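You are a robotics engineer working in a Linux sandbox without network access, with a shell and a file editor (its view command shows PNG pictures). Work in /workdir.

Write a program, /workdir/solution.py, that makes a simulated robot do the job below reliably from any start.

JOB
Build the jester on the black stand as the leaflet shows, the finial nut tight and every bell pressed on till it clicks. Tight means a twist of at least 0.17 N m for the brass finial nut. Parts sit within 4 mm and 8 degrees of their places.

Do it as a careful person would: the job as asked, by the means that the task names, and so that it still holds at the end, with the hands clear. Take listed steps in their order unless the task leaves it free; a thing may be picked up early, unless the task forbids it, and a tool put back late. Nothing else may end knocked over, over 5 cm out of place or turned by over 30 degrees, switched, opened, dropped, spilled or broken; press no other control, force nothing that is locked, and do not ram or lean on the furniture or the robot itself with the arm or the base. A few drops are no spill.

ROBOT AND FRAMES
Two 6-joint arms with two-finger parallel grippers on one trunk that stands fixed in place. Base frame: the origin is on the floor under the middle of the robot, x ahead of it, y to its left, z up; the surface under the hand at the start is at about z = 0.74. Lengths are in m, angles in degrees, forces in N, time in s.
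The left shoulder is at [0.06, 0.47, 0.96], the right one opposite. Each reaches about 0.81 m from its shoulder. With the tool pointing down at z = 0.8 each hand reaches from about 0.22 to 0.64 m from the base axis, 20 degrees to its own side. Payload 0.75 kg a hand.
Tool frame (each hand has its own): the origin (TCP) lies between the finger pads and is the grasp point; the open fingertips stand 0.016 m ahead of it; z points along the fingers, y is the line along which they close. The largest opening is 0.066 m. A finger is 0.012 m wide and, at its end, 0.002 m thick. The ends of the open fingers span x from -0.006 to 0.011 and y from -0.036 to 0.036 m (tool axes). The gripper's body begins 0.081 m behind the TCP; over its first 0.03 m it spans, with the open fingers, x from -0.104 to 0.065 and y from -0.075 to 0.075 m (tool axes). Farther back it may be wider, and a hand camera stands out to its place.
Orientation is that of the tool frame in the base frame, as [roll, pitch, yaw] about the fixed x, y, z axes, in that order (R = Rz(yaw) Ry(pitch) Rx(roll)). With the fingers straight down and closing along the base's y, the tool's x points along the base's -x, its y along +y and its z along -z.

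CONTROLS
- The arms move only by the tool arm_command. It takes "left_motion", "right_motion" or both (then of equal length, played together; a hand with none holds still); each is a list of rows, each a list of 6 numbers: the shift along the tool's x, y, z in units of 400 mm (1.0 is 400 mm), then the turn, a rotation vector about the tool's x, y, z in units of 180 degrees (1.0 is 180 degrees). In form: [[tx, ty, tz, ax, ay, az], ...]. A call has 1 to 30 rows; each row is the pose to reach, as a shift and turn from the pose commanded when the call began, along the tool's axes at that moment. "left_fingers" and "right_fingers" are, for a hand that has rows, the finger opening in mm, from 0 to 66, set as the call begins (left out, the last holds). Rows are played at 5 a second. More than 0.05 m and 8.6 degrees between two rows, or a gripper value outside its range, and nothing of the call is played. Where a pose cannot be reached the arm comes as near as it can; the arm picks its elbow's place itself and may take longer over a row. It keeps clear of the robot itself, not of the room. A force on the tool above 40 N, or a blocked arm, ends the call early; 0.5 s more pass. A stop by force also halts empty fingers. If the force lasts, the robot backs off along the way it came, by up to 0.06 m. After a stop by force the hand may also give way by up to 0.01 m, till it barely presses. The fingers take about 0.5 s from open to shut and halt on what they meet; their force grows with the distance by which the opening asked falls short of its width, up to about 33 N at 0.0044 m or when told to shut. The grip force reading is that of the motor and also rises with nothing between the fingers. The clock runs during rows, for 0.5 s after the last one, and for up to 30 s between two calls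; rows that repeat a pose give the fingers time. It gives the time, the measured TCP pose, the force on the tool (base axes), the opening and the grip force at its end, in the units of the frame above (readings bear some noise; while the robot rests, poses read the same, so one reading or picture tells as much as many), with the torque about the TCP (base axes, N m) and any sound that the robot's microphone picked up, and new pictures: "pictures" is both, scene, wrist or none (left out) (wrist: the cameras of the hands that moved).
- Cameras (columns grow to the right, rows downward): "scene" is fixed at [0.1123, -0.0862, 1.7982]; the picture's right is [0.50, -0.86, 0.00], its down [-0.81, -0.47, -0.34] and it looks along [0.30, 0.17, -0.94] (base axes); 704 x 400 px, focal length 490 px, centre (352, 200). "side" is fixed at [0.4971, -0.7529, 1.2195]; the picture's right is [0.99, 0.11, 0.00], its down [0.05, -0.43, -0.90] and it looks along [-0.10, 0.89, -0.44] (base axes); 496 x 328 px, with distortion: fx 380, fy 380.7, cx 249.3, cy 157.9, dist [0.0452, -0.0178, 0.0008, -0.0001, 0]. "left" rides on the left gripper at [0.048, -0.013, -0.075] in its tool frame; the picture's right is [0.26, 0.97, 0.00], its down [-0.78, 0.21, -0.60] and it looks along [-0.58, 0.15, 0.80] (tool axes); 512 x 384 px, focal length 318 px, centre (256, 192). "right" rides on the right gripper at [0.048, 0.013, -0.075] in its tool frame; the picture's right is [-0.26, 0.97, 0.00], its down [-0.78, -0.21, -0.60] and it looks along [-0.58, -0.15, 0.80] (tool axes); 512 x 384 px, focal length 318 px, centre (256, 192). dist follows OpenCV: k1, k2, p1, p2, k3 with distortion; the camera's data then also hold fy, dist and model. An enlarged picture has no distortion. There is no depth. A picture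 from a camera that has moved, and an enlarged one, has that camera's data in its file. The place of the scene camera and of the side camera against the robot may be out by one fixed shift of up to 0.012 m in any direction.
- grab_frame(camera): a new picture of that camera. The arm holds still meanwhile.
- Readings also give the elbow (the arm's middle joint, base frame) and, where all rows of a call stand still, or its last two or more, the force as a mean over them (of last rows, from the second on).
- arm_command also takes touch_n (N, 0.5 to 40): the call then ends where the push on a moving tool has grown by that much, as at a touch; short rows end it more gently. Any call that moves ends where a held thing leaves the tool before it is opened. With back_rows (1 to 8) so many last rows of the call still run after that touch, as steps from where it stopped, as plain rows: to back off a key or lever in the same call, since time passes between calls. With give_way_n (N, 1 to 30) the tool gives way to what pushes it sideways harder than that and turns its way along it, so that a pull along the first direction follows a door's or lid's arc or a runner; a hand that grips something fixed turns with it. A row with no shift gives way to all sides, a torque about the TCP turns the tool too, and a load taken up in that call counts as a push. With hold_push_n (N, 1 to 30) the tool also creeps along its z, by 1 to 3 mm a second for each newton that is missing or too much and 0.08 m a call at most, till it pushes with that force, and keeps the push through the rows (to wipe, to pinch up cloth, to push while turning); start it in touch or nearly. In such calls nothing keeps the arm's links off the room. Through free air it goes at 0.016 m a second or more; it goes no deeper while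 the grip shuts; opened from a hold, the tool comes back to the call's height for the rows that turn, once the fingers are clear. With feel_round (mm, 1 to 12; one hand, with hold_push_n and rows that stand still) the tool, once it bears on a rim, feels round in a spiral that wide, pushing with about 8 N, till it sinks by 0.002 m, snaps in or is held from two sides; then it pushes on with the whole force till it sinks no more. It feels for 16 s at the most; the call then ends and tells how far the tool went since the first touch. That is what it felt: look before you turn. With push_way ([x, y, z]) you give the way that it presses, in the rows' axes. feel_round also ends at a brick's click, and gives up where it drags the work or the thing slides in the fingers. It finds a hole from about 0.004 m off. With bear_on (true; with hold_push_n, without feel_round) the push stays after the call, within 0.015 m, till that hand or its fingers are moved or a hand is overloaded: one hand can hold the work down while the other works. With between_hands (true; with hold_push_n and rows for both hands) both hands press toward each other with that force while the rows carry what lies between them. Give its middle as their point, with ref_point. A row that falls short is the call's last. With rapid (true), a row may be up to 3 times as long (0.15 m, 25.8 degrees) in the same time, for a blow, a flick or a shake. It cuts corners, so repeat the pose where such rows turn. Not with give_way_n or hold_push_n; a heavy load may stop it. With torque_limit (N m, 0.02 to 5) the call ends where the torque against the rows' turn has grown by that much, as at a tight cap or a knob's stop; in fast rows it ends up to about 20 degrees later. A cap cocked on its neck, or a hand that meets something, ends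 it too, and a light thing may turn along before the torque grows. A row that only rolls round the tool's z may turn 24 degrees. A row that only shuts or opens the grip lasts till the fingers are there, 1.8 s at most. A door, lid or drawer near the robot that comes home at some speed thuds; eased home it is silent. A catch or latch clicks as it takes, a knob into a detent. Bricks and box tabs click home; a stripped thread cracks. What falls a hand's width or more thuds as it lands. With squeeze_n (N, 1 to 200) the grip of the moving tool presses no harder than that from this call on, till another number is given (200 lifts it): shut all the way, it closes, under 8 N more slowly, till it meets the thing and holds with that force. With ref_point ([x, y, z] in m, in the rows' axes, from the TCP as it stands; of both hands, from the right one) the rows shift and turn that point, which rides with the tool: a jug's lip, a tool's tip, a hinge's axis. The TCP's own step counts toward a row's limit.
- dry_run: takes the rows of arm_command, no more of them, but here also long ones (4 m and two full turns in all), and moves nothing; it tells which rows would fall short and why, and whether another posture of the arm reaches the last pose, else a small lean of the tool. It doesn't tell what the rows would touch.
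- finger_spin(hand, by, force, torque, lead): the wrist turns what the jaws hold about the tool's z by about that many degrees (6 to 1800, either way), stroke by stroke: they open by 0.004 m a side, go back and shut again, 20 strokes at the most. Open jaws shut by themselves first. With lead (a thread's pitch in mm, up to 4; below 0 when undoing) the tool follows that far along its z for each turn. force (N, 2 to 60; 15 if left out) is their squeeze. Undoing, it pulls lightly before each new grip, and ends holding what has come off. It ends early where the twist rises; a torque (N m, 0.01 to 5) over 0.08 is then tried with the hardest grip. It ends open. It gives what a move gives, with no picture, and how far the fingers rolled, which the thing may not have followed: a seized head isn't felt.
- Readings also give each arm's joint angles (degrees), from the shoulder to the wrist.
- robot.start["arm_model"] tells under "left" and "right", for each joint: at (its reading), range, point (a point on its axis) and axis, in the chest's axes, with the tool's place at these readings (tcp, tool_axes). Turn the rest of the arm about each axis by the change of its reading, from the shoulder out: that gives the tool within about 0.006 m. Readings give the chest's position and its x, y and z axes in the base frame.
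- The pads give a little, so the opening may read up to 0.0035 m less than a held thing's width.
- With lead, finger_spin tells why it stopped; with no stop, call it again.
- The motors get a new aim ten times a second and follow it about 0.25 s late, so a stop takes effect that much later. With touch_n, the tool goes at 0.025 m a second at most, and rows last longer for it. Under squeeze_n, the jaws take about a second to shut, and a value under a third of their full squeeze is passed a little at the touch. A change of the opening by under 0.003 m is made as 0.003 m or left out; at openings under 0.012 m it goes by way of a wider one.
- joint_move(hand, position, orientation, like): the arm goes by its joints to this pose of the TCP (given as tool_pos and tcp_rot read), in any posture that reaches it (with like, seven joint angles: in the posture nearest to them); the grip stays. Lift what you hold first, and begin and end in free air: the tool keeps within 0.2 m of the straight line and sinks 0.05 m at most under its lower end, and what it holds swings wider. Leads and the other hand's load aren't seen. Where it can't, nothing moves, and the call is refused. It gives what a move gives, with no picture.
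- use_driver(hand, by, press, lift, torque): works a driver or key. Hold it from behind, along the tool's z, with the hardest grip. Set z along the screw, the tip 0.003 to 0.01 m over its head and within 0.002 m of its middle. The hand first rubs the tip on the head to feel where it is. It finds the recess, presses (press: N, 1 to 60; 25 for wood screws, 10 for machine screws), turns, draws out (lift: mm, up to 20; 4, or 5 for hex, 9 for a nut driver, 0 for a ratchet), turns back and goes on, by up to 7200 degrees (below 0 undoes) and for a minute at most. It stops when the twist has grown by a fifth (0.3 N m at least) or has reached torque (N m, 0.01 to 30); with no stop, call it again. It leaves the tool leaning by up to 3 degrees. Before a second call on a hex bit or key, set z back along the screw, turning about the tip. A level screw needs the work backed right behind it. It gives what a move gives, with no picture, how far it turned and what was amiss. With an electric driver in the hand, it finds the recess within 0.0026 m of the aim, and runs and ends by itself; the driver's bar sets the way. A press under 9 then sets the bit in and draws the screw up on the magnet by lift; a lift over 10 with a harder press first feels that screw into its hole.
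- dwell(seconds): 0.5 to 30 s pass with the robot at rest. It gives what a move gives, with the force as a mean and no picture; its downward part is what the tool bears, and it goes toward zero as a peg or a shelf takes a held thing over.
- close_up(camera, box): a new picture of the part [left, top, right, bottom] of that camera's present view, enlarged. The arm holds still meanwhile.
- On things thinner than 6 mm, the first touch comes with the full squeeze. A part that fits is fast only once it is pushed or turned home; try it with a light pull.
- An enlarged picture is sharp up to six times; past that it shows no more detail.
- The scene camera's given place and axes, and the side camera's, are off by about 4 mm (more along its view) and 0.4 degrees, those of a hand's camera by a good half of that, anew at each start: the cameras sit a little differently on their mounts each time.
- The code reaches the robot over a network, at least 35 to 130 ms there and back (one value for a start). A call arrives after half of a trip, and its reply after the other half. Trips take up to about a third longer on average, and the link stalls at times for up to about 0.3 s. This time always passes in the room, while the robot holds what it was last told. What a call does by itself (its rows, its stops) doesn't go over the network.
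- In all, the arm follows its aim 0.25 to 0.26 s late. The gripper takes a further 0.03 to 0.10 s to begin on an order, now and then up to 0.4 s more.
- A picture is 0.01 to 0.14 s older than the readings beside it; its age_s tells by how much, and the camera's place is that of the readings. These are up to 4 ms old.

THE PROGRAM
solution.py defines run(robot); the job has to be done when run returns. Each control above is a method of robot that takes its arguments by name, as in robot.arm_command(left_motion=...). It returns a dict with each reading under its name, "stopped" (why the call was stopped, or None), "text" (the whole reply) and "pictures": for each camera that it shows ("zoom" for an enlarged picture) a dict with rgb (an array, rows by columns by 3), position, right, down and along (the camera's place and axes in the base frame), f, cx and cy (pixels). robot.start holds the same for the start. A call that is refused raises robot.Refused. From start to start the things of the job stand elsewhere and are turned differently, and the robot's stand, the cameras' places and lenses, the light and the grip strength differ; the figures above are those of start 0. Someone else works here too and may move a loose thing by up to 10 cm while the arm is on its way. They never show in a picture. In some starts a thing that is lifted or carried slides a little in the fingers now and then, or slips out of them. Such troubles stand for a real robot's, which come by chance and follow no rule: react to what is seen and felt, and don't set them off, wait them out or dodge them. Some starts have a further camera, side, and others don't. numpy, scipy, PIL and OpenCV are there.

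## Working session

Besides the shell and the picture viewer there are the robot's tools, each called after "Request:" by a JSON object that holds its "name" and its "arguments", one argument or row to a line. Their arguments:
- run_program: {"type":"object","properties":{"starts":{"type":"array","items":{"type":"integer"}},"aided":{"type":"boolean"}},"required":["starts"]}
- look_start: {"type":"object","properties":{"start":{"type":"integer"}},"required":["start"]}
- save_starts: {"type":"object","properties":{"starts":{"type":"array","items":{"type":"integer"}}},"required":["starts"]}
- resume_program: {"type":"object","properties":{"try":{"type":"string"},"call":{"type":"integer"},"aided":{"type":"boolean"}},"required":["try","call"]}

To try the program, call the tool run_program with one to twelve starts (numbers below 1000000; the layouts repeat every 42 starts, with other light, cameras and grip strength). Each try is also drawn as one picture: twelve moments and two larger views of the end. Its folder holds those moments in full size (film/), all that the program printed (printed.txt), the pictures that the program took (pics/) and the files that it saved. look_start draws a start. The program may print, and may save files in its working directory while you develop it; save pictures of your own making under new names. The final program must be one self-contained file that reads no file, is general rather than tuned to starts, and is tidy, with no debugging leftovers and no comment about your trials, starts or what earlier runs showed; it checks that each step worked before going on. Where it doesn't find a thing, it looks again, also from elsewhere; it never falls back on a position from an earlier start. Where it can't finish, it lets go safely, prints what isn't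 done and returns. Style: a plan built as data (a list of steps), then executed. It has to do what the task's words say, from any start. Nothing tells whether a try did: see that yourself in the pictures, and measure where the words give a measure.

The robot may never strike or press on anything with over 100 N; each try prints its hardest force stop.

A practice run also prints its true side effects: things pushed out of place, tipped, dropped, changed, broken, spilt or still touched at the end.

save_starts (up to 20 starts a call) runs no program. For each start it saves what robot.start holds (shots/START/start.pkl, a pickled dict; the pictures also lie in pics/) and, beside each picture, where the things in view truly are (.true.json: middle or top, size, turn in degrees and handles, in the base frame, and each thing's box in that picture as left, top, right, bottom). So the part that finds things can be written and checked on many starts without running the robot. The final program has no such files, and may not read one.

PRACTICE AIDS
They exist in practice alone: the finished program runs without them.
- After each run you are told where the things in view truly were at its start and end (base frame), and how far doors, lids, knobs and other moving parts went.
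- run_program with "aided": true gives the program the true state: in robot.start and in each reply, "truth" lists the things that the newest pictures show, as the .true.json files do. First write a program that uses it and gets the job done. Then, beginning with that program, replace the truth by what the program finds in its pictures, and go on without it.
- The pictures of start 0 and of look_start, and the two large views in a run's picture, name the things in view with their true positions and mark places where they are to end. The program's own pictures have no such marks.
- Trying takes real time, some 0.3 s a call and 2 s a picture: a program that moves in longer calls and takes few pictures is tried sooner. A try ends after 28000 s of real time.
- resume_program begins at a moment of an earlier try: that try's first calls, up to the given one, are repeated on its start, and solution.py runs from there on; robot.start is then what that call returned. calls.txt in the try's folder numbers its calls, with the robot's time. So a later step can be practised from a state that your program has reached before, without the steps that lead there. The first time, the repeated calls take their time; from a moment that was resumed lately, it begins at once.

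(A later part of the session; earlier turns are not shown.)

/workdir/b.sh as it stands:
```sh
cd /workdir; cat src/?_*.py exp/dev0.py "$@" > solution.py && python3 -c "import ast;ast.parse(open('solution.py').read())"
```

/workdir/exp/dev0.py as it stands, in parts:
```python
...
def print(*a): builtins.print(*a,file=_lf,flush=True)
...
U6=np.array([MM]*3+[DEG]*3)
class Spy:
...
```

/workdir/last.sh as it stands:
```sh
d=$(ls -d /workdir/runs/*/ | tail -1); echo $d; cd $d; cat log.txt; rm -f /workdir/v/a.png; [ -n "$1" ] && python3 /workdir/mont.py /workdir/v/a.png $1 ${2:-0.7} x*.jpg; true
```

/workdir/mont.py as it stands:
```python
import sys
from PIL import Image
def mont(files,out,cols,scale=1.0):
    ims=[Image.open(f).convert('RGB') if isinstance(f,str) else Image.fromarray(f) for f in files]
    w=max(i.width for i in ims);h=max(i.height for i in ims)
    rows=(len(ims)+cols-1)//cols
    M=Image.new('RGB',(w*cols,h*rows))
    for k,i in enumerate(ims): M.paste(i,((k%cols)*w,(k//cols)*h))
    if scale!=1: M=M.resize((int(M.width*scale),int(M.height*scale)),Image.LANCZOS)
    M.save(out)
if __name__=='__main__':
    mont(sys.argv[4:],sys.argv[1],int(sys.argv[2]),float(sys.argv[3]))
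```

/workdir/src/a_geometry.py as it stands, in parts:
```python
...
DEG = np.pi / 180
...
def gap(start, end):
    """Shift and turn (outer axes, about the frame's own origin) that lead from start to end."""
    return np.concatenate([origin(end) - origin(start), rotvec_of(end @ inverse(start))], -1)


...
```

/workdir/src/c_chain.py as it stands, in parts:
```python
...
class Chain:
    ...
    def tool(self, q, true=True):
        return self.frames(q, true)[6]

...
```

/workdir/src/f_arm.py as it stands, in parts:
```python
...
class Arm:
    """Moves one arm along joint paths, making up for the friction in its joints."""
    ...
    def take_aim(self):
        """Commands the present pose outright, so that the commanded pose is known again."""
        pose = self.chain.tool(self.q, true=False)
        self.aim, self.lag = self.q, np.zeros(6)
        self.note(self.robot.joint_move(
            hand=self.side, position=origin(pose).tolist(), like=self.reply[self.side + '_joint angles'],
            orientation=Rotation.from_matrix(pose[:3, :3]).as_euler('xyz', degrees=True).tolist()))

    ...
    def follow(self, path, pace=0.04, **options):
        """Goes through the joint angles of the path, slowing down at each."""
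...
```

View /workdir/v/a.png

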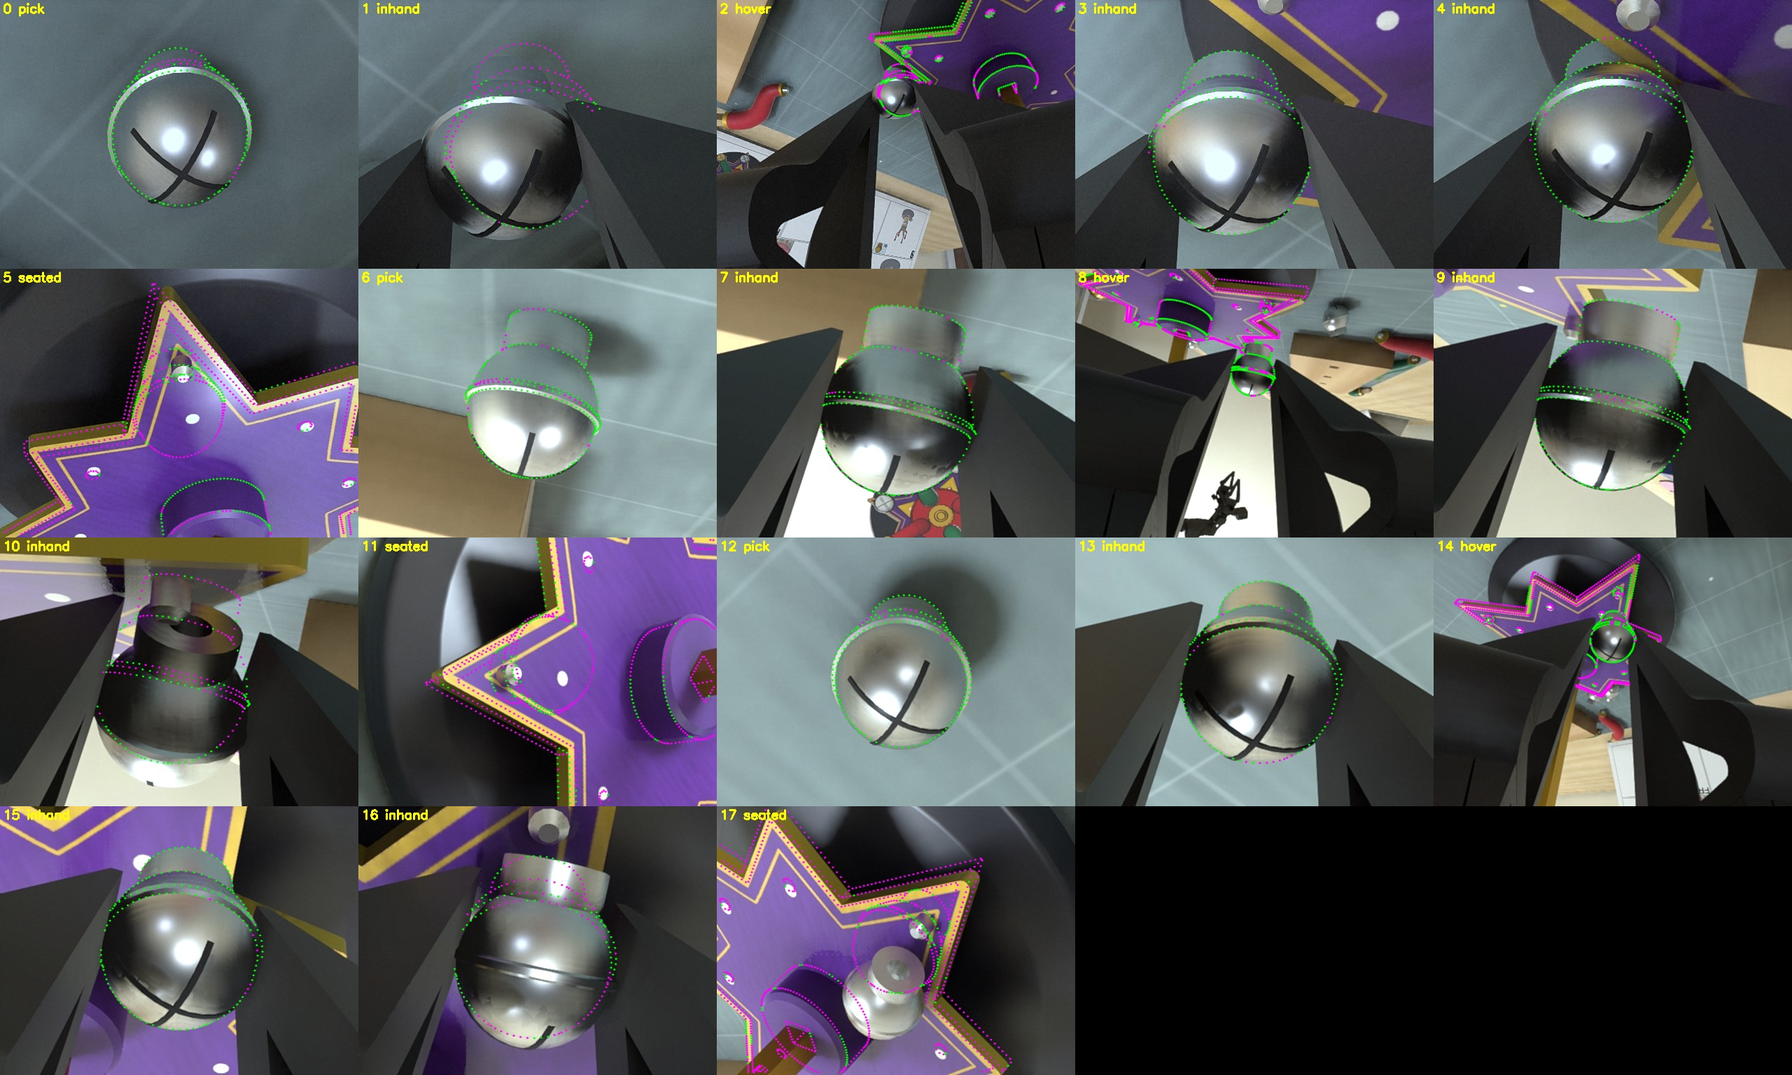

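```bash
cd /workdir && cat > exp/e11.py <<'E'
def run(robot):
    robot=Spy(robot); A=[Arm(robot,h) for h in ('left','right')]
    for a,s in zip(A,(1,-1)):
        a.take_aim(); a.follow([np.array([35*s,-20,105,0,85,0])*DEG]); print(a.reply['text'] if s>0 else '')
    for a,s in zip(A,(1,-1)):
        for q in ([35,-20,105,0,85,0],[-40,-20,105,0,85,0],[-40,20,70,0,85,0],[-40,20,70,0,40,0],[-40,20,70,40,40,0],[-40,20,70,40,40,90],[-40,20,70,0,40,0],[-40,35,40,0,60,0],[-40,40,25,0,60,0],[-40,20,70,0,85,0],[35,-20,105,0,85,0]):
            q=np.array(q)*DEG*[s,1,1,s,1,s]; a.follow([q-2*DEG,q]); print(a.side,q/DEG,(a.aim-a.q)/DEG,gap(a.chain.tool(a.goal),a.pose)/U6,[l for l in a.reply['text'].split('\n') if not re.match('(left|right)_|chest|t:',l)])
E
sh b.sh exp/e11.py
```

```text
(no output)
```

Request:
{"name": "run_program", "arguments": {
  "starts": [3],
  "aided": true
}}

```text
start 3: the program ran to its end; ended at 98 s after 26 calls; force stops 0; side effects: none; picture: runs/013_start3/film.png
truly, at the start (base frame, m): black jester stand middle [0.419, 0.081, 0.827], turned -22.0 degrees; purple ruff middle [0.537, 0.295, 0.757], turned -126.0 degrees; yellow frill middle [0.35, 0.488, 0.755], turned -148.0 degrees; masked jester head middle [0.328, 0.31, 0.777], turned -19.0 degrees; harlequin crown middle [0.322, 0.225, 0.76], turned 176.0 degrees; red horn middle [0.513, -0.301, 0.752], turned -119.0 degrees; green horn middle [0.59, -0.295, 0.752], turned -52.0 degrees; red horn middle [0.586, -0.026, 0.756], turned -145.0 degrees; green horn middle [0.589, -0.097, 0.756], turned 23.0 degrees; brass finial nut middle [0.426, 0.295, 0.762], turned 96.0 degrees; silver bell middle [0.378, -0.035, 0.76], turned -79.0 degrees; gold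 bell middle [0.438, -0.259, 0.759], turned 37.0 degrees; silver bell middle [0.424, -0.034, 0.76], turned -8.0 degrees; gold bell middle [0.34, -0.336, 0.748], turned 0.0 degrees; silver bell middle [0.324, -0.088, 0.76], turned 106.0 degrees; gold bell middle [0.297, 0.039, 0.759], turned -172.0 degrees
truly, at the end (base frame, m): black jester stand middle [0.419, 0.081, 0.827], turned -22.0 degrees; purple ruff middle [0.537, 0.295, 0.757], turned -126.0 degrees; yellow frill middle [0.35, 0.488, 0.755], turned -148.0 degrees; masked jester head middle [0.328, 0.31, 0.777], turned -19.0 degrees; harlequin crown middle [0.322, 0.225, 0.76], turned 176.0 degrees; red horn middle [0.513, -0.301, 0.752], turned -119.0 degrees; green horn middle [0.59, -0.295, 0.752], turned -52.0 degrees; red horn middle [0.586, -0.026, 0.756], turned -145.0 degrees; green horn middle [0.589, -0.097, 0.756], turned 23.0 degrees; brass finial nut middle [0.426, 0.295, 0.762], turned 96.0 degrees; silver bell middle [0.378, -0.035, 0.76], turned -79.0 degrees; gold bell middle [0.438, -0.259, 0.759], turned 37.0 degrees; silver bell middle [0.424, -0.034, 0.76], turned -8.0 degrees; gold bell middle [0.34, -0.336, 0.748], turned 0.0 degrees; silver bell middle [0.324, -0.088, 0.76], turned 106.0 degrees; gold bell middle [0.297, 0.039, 0.759], turned -172.0 degrees
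```

```bash
cd /workdir; sh last.sh | cut -c1-260
```

```text
/workdir/runs/013_start3/
t: 5.5
left_tool_pos: [0.295, 0.6335, 1.094]
left_tcp_rot: [-179.9, 10.3, -145.2]
left_force: [6.3, 3.3, 5.2]
left_mean force: [5.84, 3.5, 4.88]
left_torque: [-0.15, 0.11, 0.0]
left_gripper_width: 0.0659
left_gripper_force: 0.1
left_joint angles: [-34.9, -20.3, 0.0, 104.9, 0.1, 85.1, -0.1]
left_elbow: [0.02, 0.442, 1.2619]
right_tool_pos: [0.3187, -0.1557, 1.0258]
right_tcp_rot: [-179.4, -0.4, -179.9]
right_force: [1.1, -0.3, -0.5]
right_mean force: [0.04, 0.61, -0.48]
right_torque: [0.04, -0.06, 0.03]
right_gripper_width: 0.0659
right_gripper_force: 0.0
right_joint angles: [50.6, 9.9, 0.0, 83.9, -0.1, 87.0, 50.5]
right_elbow: [0.13, -0.3851, 1.2451]
left joints allow a turn about the tool's z of: [170.0, -170.0]
chest position: [0.0002, 0.0, 0.96]
chest axes: [[1.0, 0.0, 0.0], [0.0, 1.0, 0.0], [0.0, 0.0, 1.0]]

left [ 35. -20. 105.   0.  85.   0.] [ 0.15  0.15 -0.18  0.22  0.28  0.09] [-0.62 -0.46  0.94  0.17 -0.25 -0.1 ] ["left joints allow a turn about the tool's z of: [170.0, -170.0]"]
left [-40. -20. 105.   0.  85.   0.] [ 0.17  0.   -0.19 -0.08  0.15  0.13] [-0.08  1.32  0.04  0.23 -0.19 -0.05] ["left joints allow a turn about the tool's z of: [170.0, -170.0]"]
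left [-40.  20.  70.   0.  85.   0.] [ 0.15 -0.12 -0.14  0.22  0.22 -0.01] [-0.14  0.17 -0.09 -0.    0.   -0.2 ] ["left joints allow a turn about the tool's z of: [170.0, -170.0]"]
left [-40.  20.  70.   0.  40.   0.] [ 0.14 -0.36 -0.17  0.08  0.08  0.02] [ 0.3   0.42 -3.17  0.46  0.14 -0.09] ["left joints allow a turn about the tool's z of: [170.0, -170.0]"]
left [-40.  20.  70.  40.  40.   0.] [ 0.28 -0.22 -0.13 -0.27  0.21  0.5 ] [-0.15 -0.59 -0.41  0.17 -0.17  0.  ] ["left joints allow a turn about the tool's z of: [170.0, -170.0]"]
left [-40.  20.  70.  40.  40.  90.] [ 0.1  -0.18 -0.09  0.4   0.09 -0.06] [ 0.05  0.61 -0.91  0.15  0.18 -0.01] ["left joints allow a turn about the tool's z of: [80.0, -260.0]"]
left [-40.  20.  70.   0.  40.   0.] [ 0.2  -0.34 -0.17 -0.   -0.04  0.12] [-0.3   0.22 -3.27  0.52  0.22 -0.09] ["left joints allow a turn about the tool's z of: [170.0, -170.0]"]
left [-40.  35.  40.   0.  60.   0.] [ 0.1  -0.29 -0.6  -0.02  0.05  0.2 ] [ 0.33  1.42 -5.81  0.68  0.47  0.11] ["left joints allow a turn about the tool's z of: [170.0, -170.0]"]
left [-40.  40.  25.   0.  60.   0.] [ 0.09 -0.9   0.19  0.16 -0.63 -0.12] [ 1.3   0.22 -9.06  1.06  0.8  -0.09] ["left joints allow a turn about the tool's z of: [170.0, -170.0]"]
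left [-40.  20.  70.   0.  85.   0.] [ 0.13 -0.25 -0.18  0.21  0.19  0.07] [-0.14  0.37 -1.39  0.13  0.15 -0.1 ] ["left joints allow a turn about the tool's z of: [170.0, -170.0]"]
left [ 35. -20. 105.   0.  85.   0.] [-0.09  0.25 -0.12  0.26  0.23 -0.15] [-1.42  0.24  1.74  0.23 -0.33 -0.1 ] ["left joints allow a turn about the tool's z of: [170.0, -170.0]"]
right [-35. -20. 105.  -0.  85.  -0.] [-0.17  0.1  -0.02  0.32  0.28  0.07] [ 0.54  1.09  1.57 -0.31 -0.27  0.18] ["right joints allow a turn about the tool's z of: [170.0, -170.0]"]
right [ 40. -20. 105.  -0.  85.  -0.] [ 0.35  0.09  0.03 -0.02  0.34  0.31] [ 0.28 -0.05  1.87  0.47 -0.26 -0.06] ["right joints allow a turn about the tool's z of: [170.0, -170.0]"]
right [40. 20. 70. -0. 85. -0.] [ 0.14 -0.33 -0.32  0.21  0.01  0.08] [-1.15 -0.77 -2.87 -0.39  0.46 -0.1 ] ["right joints allow a turn about the tool's z of: [170.0, -170.0]"]
right [40. 20. 70. -0. 40. -0.] [ 0.09 -0.18 -0.27  0.48  0.21 -0.26] [-0.36 -0.17 -1.79 -0.08  0.19 -0.22] ["right joints allow a turn about the tool's z of: [170.0, -170.0]"]
right [ 40.  20.  70. -40.  40.  -0.] [ 0.21 -0.33  0.04 -0.1   0.08  0.32] [ 0.37  0.07 -1.64  0.03  0.28 -0.05] ["right joints allow a turn about the tool's z of: [170.0, -170.0]"]
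right [ 40.  20.  70. -40.  40. -90.] [ 0.12 -0.36 -0.32  0.09 -0.03 -0.18] [-0.43 -0.03 -4.74  0.01  0.61 -0.28] ["right joints allow a turn about the tool's z of: [260.0, -80.0]"]
right [40. 20. 70. -0. 40. -0.] [ 0.22 -0.38 -0.18  0.09 -0.28 -0.  ] [-0.36 -0.87 -4.49 -0.31  0.78 -0.2 ] ["right joints allow a turn about the tool's z of: [170.0, -170.0]"]
right [40. 35. 40. -0. 60. -0.] [ 0.33 -0.44 -0.19 -0.17  0.09  0.51] [ 0.78 -0.47 -4.34 -0.21  0.47  0.14] ["right joints allow a turn about the tool's z of: [170.0, -170.0]"]
right [40. 40. 25. -0. 60. -0.] [ 0.19 -0.25 -0.86  0.29  0.07  0.18] [ 0.55 -0.37 -7.41 -0.69  0.73 -0.08] ["right joints allow a turn about the tool's z of: [170.0, -170.0]"]
right [40. 20. 70. -0. 85. -0.] [ 0.14 -0.13 -0.22  0.11  0.31  0.09] [-0.45  0.23 -0.57  0.08  0.06 -0.09] ["right joints allow a turn about the tool's z of: [170.0, -170.0]"]
right [-35. -20. 105.  -0.  85.  -0.] [0.13 0.09 0.03 0.17 0.25 0.37] [ 0.04  0.29  1.77 -0.23 -0.33  0.2 ] ["right joints allow a turn about the tool's z of: [170.0, -170.0]"]
```

```bash
cd /workdir && ls && wc -l src/*.py exp/*.py && cat b.sh last.sh && cat src/a_geometry.py src/b_shapes.py
```

```text
b.sh
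exp
last.sh
lib.py
m0.py
m1.py
m2.py
m3.py
m4.py
m5.py
mont.py
old
pics
plot.py
runs
shots
solution.py
src
start0
t1.py
v
  115 src/a_geometry.py
  255 src/b_shapes.py
  112 src/c_chain.py
  178 src/d_picture.py
  147 src/e_fit.py
  144 src/f_arm.py
  156 src/g_bench.py
   60 src/i_handling.py
   44 exp/dev0.py
   25 exp/e1.py
   18 exp/e10.py
    7 exp/e11.py
   23 exp/e2.py
   25 exp/e3.py
   24 exp/e4.py
   25 exp/e5.py
   33 exp/e6.py
   44 exp/e7.py
   27 exp/e8.py
   12 exp/e9.py
   24 exp/h0.py
 1498 total
cd /workdir; cat src/?_*.py exp/dev0.py "$@" > solution.py && python3 -c "import ast;ast.parse(open('solution.py').read())"
d=$(ls -d /workdir/runs/*/ | tail -1); echo $d; cd $d; cat log.txt; rm -f /workdir/v/a.png; [ -n "$1" ] && python3 /workdir/mont.py /workdir/v/a.png $1 ${2:-0.7} x*.jpg; true
"""Builds the jester on its stand, step by step as the leaflet shows."""
import itertools
import re
from dataclasses import dataclass

import cv2
import numpy as np
from numpy.linalg import norm
from scipy.interpolate import CubicSpline
from scipy.ndimage import gaussian_filter1d
from scipy.spatial import cKDTree
from scipy.spatial.transform import Rotation

MM = 1e-3
DEG = np.pi / 180
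X, Y, Z = np.eye(3)
TABLE_Z = 0.740
MAT_Z = 0.749
MAT_HALF = np.array([0.16, 0.40])
FULLY_OPEN = 0.066


class Setback(Exception):
    """An attempt did not work; the step may be tried again."""


# ---------------------------------------------------------------- frames

def unit(v):
    v = np.asarray(v, float)
    return v / np.maximum(norm(v, axis=-1, keepdims=True), 1e-12)


def dot(a, b):
    return np.einsum('...i,...i', a, b)


def frame(rotvec=(0, 0, 0), origin=(0, 0, 0)):
    """4 x 4 frames from rotation vectors and origins; both may be stacks."""
    rotvec, origin = np.broadcast_arrays(np.asarray(rotvec, float), np.asarray(origin, float))
    lead = rotvec.shape[:-1]
    out = np.zeros(lead + (4, 4))
    out[..., :3, :3] = Rotation.from_rotvec(rotvec.reshape(-1, 3).copy()).as_matrix().reshape(lead + (3, 3))
    out[..., :3, 3] = origin
    out[..., 3, 3] = 1
    return out


def axes(x, y, z, origin):
    columns = np.stack(np.broadcast_arrays(x, y, z, origin), -1)
    return np.concatenate([columns, np.broadcast_to([0, 0, 0, 1.], columns.shape[:-2] + (1, 4))], -2)


def shift(by):
    return axes(X, Y, Z, np.asarray(by, float))


def turn(axis, angle):
    return frame(np.multiply.outer(angle, axis))


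def inverse(pose):
    return np.linalg.inv(pose)


def origin(pose):
    return pose[..., :3, 3]


def swing(pose, vectors):
    return vectors @ np.swapaxes(pose[..., :3, :3], -1, -2)


def carry(pose, points):
    points = np.asarray(points, float)
    return swing(pose, points) + (origin(pose) if points.ndim == 1 else origin(pose)[..., None, :])


def rotvec_of(pose):
    return Rotation.from_matrix(pose[..., :3, :3].reshape(-1, 3, 3)).as_rotvec().reshape(pose.shape[:-2] + (3,))


def gap(start, end):
    """Shift and turn (outer axes, about the frame's own origin) that lead from start to end."""
    return np.concatenate([origin(end) - origin(start), rotvec_of(end @ inverse(start))], -1)


def nudged(pose, step):
    """The converse of gap."""
    step = np.asarray(step, float)
    out = frame(step[..., 3:]) @ pose
    out[..., :3, 3] = origin(pose) + step[..., :3]
    return out


def spread(metres, degrees):
    """Covariance of a pose from the standard deviations of its shift and turn."""
    return np.diag(np.r_[np.broadcast_to(metres, 3), np.broadcast_to(degrees, 3) * DEG] ** 2)


def azimuth(v):
    return np.arctan2(v[..., 1], v[..., 0])


def wrapped(value, period=2 * np.pi):
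    return (value + period / 2) % period - period / 2


def lattice(*ranges):
    return np.array(list(itertools.product(*ranges)), float)


def tool_axes(heading, tilt, roll=0.):
    """Fingers down, leaning by tilt toward the heading, then rolled about themselves."""
    return turn(Z, heading) @ turn(Y, np.pi - np.asarray(tilt)) @ turn(Z, roll)


# ---------------------------------------------------------------- shapes

ANY, PURPLE, YELLOW, RED, GREEN, WHITE, DARK, WOOD, MAT = range(9)


def polygon(radii, count):
    """Points round a closed outline whose corners lie at equal angles."""
    angles = np.linspace(0, 2 * np.pi, len(radii) + 1)
    corners = np.append(radii, radii[0]) * np.exp(1j * angles)
    return np.interp(np.arange(count) * 2 * np.pi / count, angles, corners)


def square(side):
    return [side / 2, side / 2 ** 0.5] * 4


def loft(sections, paints, count=32, at=(0, 0)):
    """Level outlines (radius or corner radii, height; in mm), and the paint between each two."""
    rings = []
    for radii, height in sections:
        flat = polygon(radii if np.ndim(radii) else [radii] * count, count) + complex(*at)
        rings.append(np.stack([flat.real, flat.imag, np.full(count, height)], -1))
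    return np.array(rings) * MM, paints


def bar(sections, paint=DARK):
    """A closed run of rectangles (height, x from, x to, y from, y to; in mm)."""
    rings = [[(x1, y0, z), (x1, y1, z), (x0, y1, z), (x0, y0, z)] for z, x0, x1, y0, y1 in sections]
    ends = [0.99 * np.mean(ring, 0) + 0.01 * np.array(ring) for ring in (rings[0], rings[-1])]
    return np.array(ends[:1] + rings + ends[1:]) * MM, paint


def subdivided(counts):
    """For items cut into so many pieces: each piece's item, and the share of it at the piece's middle."""
    item = np.repeat(np.arange(len(counts)), counts)
    return item, (np.arange(len(item)) - (np.cumsum(counts) - counts)[item] + 0.5) / counts[item]


class Shape:
    """A painted surface of four-cornered faces, with points along its edges and all over its skin."""

    def __init__(self, *lofts, grain=2 * MM):
        quads, paints, neighbours = [], [], []
        for rings, paint in lofts:
            ahead = np.roll(rings, -1, 1)
            faces = np.stack([rings[:-1], ahead[:-1], ahead[1:], rings[1:]], 2)
            index = sum(map(len, quads)) + np.arange(faces[..., 0, 0].size).reshape(faces.shape[:2])
            neighbours.append(np.stack([np.roll(index, -1, 1), np.r_[index[1:], index[-1:]]], -1).reshape(-1, 2))
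            paints.append(np.array([np.broadcast_to(p, index.shape[1]) for p in
                                    (paint if isinstance(paint, list) else [paint] * len(index))]).ravel())
            quads.append(faces.reshape(-1, 4, 3))
        self.quads, self.paints = np.concatenate(quads), np.concatenate(paints)
        a, b, c, d = np.moveaxis(self.quads, 1, 0)
        self.normals = unit(np.cross(c - a, d - b))
        self.middle = (a.min(0) + c.max(0)) / 2
        self.radius = norm(self.quads - self.middle, axis=-1).max()

        starts, runs = np.r_[b, c], np.r_[c - b, d - c]
        lengths = norm(runs, axis=1)
        counts = (lengths / (0.7 * grain)).astype(int) + 1
        edge, share = subdivided(counts)
        self.points, self.runs = starts[edge] + share[:, None] * runs[edge], (runs / counts[:, None])[edge]
        self.sides = np.stack([np.tile(np.arange(len(a)), 2), np.concatenate(neighbours).T.ravel()], -1)[edge]
        self.marked = ((dot(*self.normals[self.sides.T]) < np.cos(28 * DEG))
                       | np.not_equal(*self.paints[self.sides.T]))

        face, u = subdivided((np.maximum(norm(b - a, axis=1), norm(c - d, axis=1)) * 2 / grain).astype(int) + 1)
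        low, high = a[face] + u[:, None] * (b - a)[face], d[face] + u[:, None] * (c - d)[face]
        strip, v = subdivided((norm(high - low, axis=1) * 2 / grain).astype(int) + 1)
        self.skin = thinned(low[strip] + v[:, None] * (high - low)[strip], grain)


def thinned(points, grain):
    return points[np.unique(np.round(points / grain) @ [1, 1e3, 1e6], return_index=True)[1]]


def ring_of(radius, count, first=0.):
    angles = first + np.arange(count) * 2 * np.pi / count
    return radius * np.stack([np.cos(angles), np.sin(angles)], -1)


def bored(sections, paints, count=32):
    """A loft with the square hole for the post through it."""
    ends = [(square(8.4), sections[k][1]) for k in (0, -1)]
    return loft(ends[:1] + sections + ends[::-1], [ANY] + paints + [DARK], count)


def dots(radius):
    return [loft([(1.8, 4), (1.8, 4.02), (0.01, 4.02)], WHITE, 8, at) for at in ring_of(radius, 8)]


def pin(x, y, z):
    return loft([(2.4, z), (2.4, z + 3), (1.2, z + PIN_LENGTH), (0.01, z + PIN_LENGTH)], ANY, 12, (x, y))


def ruff_shape():
    rim, field = [58, 42.2, 76, 42.2] * 4, [55.2, 39.4, 70.6, 39.4] * 4
    plate = bored([(rim, 0), (rim, 4), (field, 4), (15, 4), (15, 14.6), (11, 16)], [YELLOW] * 2 + [PURPLE] * 4)
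    return Shape(plate, *dots(39), *[pin(*at) for at in RUFF_PINS])


def frill_shape():
    rim = [45, 29.1] * 8
    return Shape(bored([(rim, 0), (rim, 4), (13, 4), (13, 11.6), (9.5, 13)], [YELLOW] * 5), *dots(30.4))


def head_shape():
    heights = np.linspace(0, 56, 15)
    radii = CubicSpline(np.linspace(0, 56, 7), [12.7, 23.15, 26.55, 27.87, 27.7, 26.35, 24])(heights)
    face = np.where(abs(wrapped(np.arange(0.5, 48) * 7.5 - 45, 360)) < 97.5, WHITE, DARK)
    return Shape(bored(list(zip(radii, heights)), [face] * 15, 48))


def crown_shape():
    band = bored([(29.4, 0), (29.5, 2.5), (30.1, 18.2), (30.2, 20.4), (28.6, 22)], [YELLOW, ANY, YELLOW, RED, RED], 48)
    hole = [(square(8.5), 22.02), (square(8.4), 22.02), (0.01, 22.02)]
    return Shape(band, *[loft(hole, [RED, DARK], 8, at) for at in ring_of(CROWN_HOLE[0], 4)])


def nut_shape():
    sections = [(0.01, 0), (11.3, 0), (12.3, 1.2), (12.3, 13.7), (4.8, 17.7), (6.5, 22), (4, 26.2), (0.01, 26.8)]
    return Shape(loft(sections, YELLOW), grain=1.5 * MM)


def bell_shape(radius, middle, paint):
    def arc(start, end, count):
        return [(radius * np.cos(a), middle + radius * np.sin(a)) for a in np.linspace(start, end, count)]

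    body = arc(-np.arccos(6.1 / radius), -0.07, 5) + [(radius + 0.55, middle)] + arc(0.07, 1.57, 9)
    return Shape(loft([(0.01, 0), (6.1, 0)] + body, paint, 24), grain=1.5 * MM)


def horn_line(u):
    """Middle, direction and radius (mm) of a horn, from its foot (0) to its tip (6)."""
    knots = [(0, 0, 3, 8.4), (1.3, 0, 16, 8.4), (7.3, 0, 28, 7.7), (15.5, 0, 35.8, 7.05), (26, 0, 42.7, 6.3),
             (35, 0, 51.5, 5.3), (HORN_PIN[0], 0, HORN_PIN[2] - 1.8, 4.7)]
    line = CubicSpline(range(7), knots, bc_type=((1, [0, 0, 12.5, 0]), (1, [0, 0, 10, 0])))
    return line(u)[:, :3], unit(line(u, 1)[:, :3]), line(u)[:, 3]


def horn_shape(paint):
    middles, ways, radii = horn_line(np.linspace(0, 6, 25))
    rings = middles[:, None] + radii[:, None, None] * (ring_of(1, 20) @ np.stack([np.cross(Y, ways), 0 * ways + Y], 1))
    tenon = loft([(0.01, -TENON), (square(5.6), -TENON), (square(8), 3 - TENON), (square(8), 0)], WOOD, 8)
    bands = [loft([(0.01, low), (radius, low), (radius, high), (0.01, high)], YELLOW, 20, (x, 0))
             for x, radius, low, high in ((0, 8.4, 0, 3), (HORN_PIN[0], 5.3, HORN_PIN[2] - 1.8, HORN_PIN[2]))]
    return Shape((rings * MM, paint), tenon, *bands, pin(*HORN_PIN), grain=1.5 * MM)


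def stand_shape():
    foot = loft([(70, 0), (70, 12), (60, 15), (24.3, 17.3), (19.8, 29), (22, 37), (22, 38), (square(8), 38)], DARK, 48)
    post = loft([(square(8), 38), (square(8), 141), (square(5.6), 144), (0.01, 144)], YELLOW, 8)
    return Shape(foot, post, loft([(2.9, 144), (2.9, 154.4), (1.9, 156), (0.01, 156)], YELLOW, 16))


def finger_shape(sides, opening=0):
    """One finger or both; only the edges of the front part are exact, so only those are kept."""
    rim = [(-1.4, 16), (8.4, 16), (20, -37.5), (28, -42), (31, -50), (24, -72), (-20, -72), (-25, -50), (-22, -37.5)]
    slot = [(2.1, -1.6), (2.2, -1.6), (9, -37.5), (11, -43), (19, -50), (19, -53), (-13, -53), (-13, -50), (-12, -37.5)]
    inner, outer = [7, 5.75, -0.1], [26, 22.7, 1.9]
    rings = np.array([[(x, opening / 2 + np.interp(z, [-72, -37.5, 16], depths), z) for x, z in outline]
                      for outline, depths in ((rim, inner), (rim, outer), (slot, outer), (slot, inner), (rim, inner),
                                              (rim, np.add(inner, 0.01)))])
    shape = Shape(*[(rings[:, ::side] * [MM, side * MM, MM], DARK) for side in sides], grain=3 * MM)
    front = shape.points[:, 2] > -26 * MM
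    shape.points, shape.runs, shape.sides, shape.marked = (
        values[front] for values in (shape.points, shape.runs, shape.sides, shape.marked))
    shape.skin = np.r_[shape.points, thinned(shape.skin, 7 * MM)]
    return shape


PIN_LENGTH = 4.5
TENON = 18
RUFF_PINS = np.c_[ring_of(57, 4, 45 * DEG), [4] * 4]
CROWN_HOLE = np.array([22, 0, 22])
HORN_PIN = np.array([36.6, 0, 61.8])
FINGERS = {side: finger_shape([side]) for side in (1, -1)}
OPEN = finger_shape((1, -1), 66.4)
FINGERTIP = np.array([3.3, 0, 16]) * MM
PALM = Shape(bar([(-101, -19, 27, -76, 76), (-74, -19, 27, -76, 76)]),
             bar([(-94, 27, 66, -26, 26), (-72, 42, 62, -26, 26)]),
             bar([(-136, -39, 14, -18, 18), (-86, -39, 14, -18, 18)]),
             bar([(-140, -80, -39, -22, 22), (-120, -108, -39, -22, 22), (-96, -98, -90, -22, 22)]),
             loft([(1, -235), (38, -225), (38, -136), (1, -136)], DARK, 8), grain=12 * MM)
FOREARM = Shape(bar([(-30, -20, 290, -35, 35), (30, -20, 290, -35, 35)]), grain=25 * MM)


# ---------------------------------------------------------------- kinds of things and how they are held

@dataclass(eq=False)
class Kind:
    """grasps: tool frames in the thing's own, each with the width between the fingers and a cost."""
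    name: str
    shape: Shape
    paint: int
    symmetry: int
    grasps: np.ndarray = None
    widths: np.ndarray = None
    costs: np.ndarray = None


@dataclass(eq=False)
class Thing:
    kind: Kind
    pose: np.ndarray
    built: bool = False

    @property
    def body(self):
        return self.kind.shape, self.pose

    @property
    def middle(self):
        return carry(self.pose, self.kind.shape.middle)


def round_grasps(width, height, floor):
    """Across a round body at a height, the fingertips staying above the floor (mm)."""
    heading, pitch = lattice(range(0, 360, 15), np.arange(-52.5, 53, 7.5)).T * DEG
    beyond = np.minimum((height - floor - 5 * abs(np.sin(pitch))) / np.cos(pitch), height - floor) * MM
    grasps = shift(height * MM * Z) @ tool_axes(heading, pitch) @ shift(beyond[:, None] * Z - FINGERTIP)
    return grasps, np.full(len(grasps), width * MM), 2.5 * (pitch - 0.1) ** 2


def horn_grasps():
    """Across the horn anywhere along it, where the rest of it stays clear of the fingers."""
    u, roll, pitch, flip = lattice(np.arange(0.6, 4.3, 0.6), np.arange(0, 360, 15) * DEG,
                                   np.arange(-60, 61, 12) * DEG, [0, np.pi]).T
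    middles, ways, radii = horn_line(u)
    grasps = (axes(ways, Y, np.cross(ways, Y), middles * MM) @ turn(X, roll) @ tool_axes(0., pitch, flip)
              @ shift((5 - 2.5 * abs(np.sin(pitch)))[:, None] * MM * Z - FINGERTIP))
    line, _, girths = horn_line(np.linspace(0, 6, 31))
    line, girths = np.r_[line, [-8 * Z, -15 * Z]], np.r_[girths, 5, 5]
    x, y, z = np.moveaxis(carry(inverse(grasps), line * MM) - FINGERTIP, -1, 0) / MM
    outside = np.hypot(np.maximum(z, 0), np.maximum(abs(x) - 5 + 0.3 * np.minimum(z, 0), 0))
    bulge = abs(y) + np.sqrt(np.maximum(girths ** 2 - outside ** 2, 0)) + 0.1 * np.minimum(z + 5, 0)
    excess = np.where(outside < girths, bulge, 0).max(1) - radii
    costs = pitch ** 2 + 0.6 * np.maximum(excess, 0) + 0.15 * (u - 2.2) ** 2
    return grasps[excess < 1.3], 2 * MM * radii[excess < 1.3], costs[excess < 1.3]


ROUND = 24
STAND = Kind('stand', stand_shape(), DARK, 4)
RUFF = Kind('ruff', ruff_shape(), PURPLE, 4, *round_grasps(30, 11, 5.5))
FRILL = Kind('frill', frill_shape(), YELLOW, 4, *round_grasps(26, 9.5, 5.2))
HEAD = Kind('head', head_shape(), WHITE, 1, *round_grasps(55.6, 31, 20))
CROWN = Kind('crown', crown_shape(), RED, 4, *round_grasps(59.6, 12, 4))
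NUT = Kind('nut', nut_shape(), YELLOW, ROUND, *round_grasps(24.6, 9, 3))
SILVER_BELL = Kind('silver bell', bell_shape(9.4, 12.2, ANY), ANY, ROUND, *round_grasps(19, 12.2, 5.5))
GOLD_BELL = Kind('gold bell', bell_shape(8.4, 11.3, YELLOW), YELLOW, ROUND, *round_grasps(17, 11.3, 5))
RED_HORN = Kind('red horn', horn_shape(RED), RED, 1, *horn_grasps())
GREEN_HORN = Kind('green horn', horn_shape(GREEN), GREEN, 1, *horn_grasps())
HORNS, BELLS = (RED_HORN, GREEN_HORN), (SILVER_BELL, GOLD_BELL)
```

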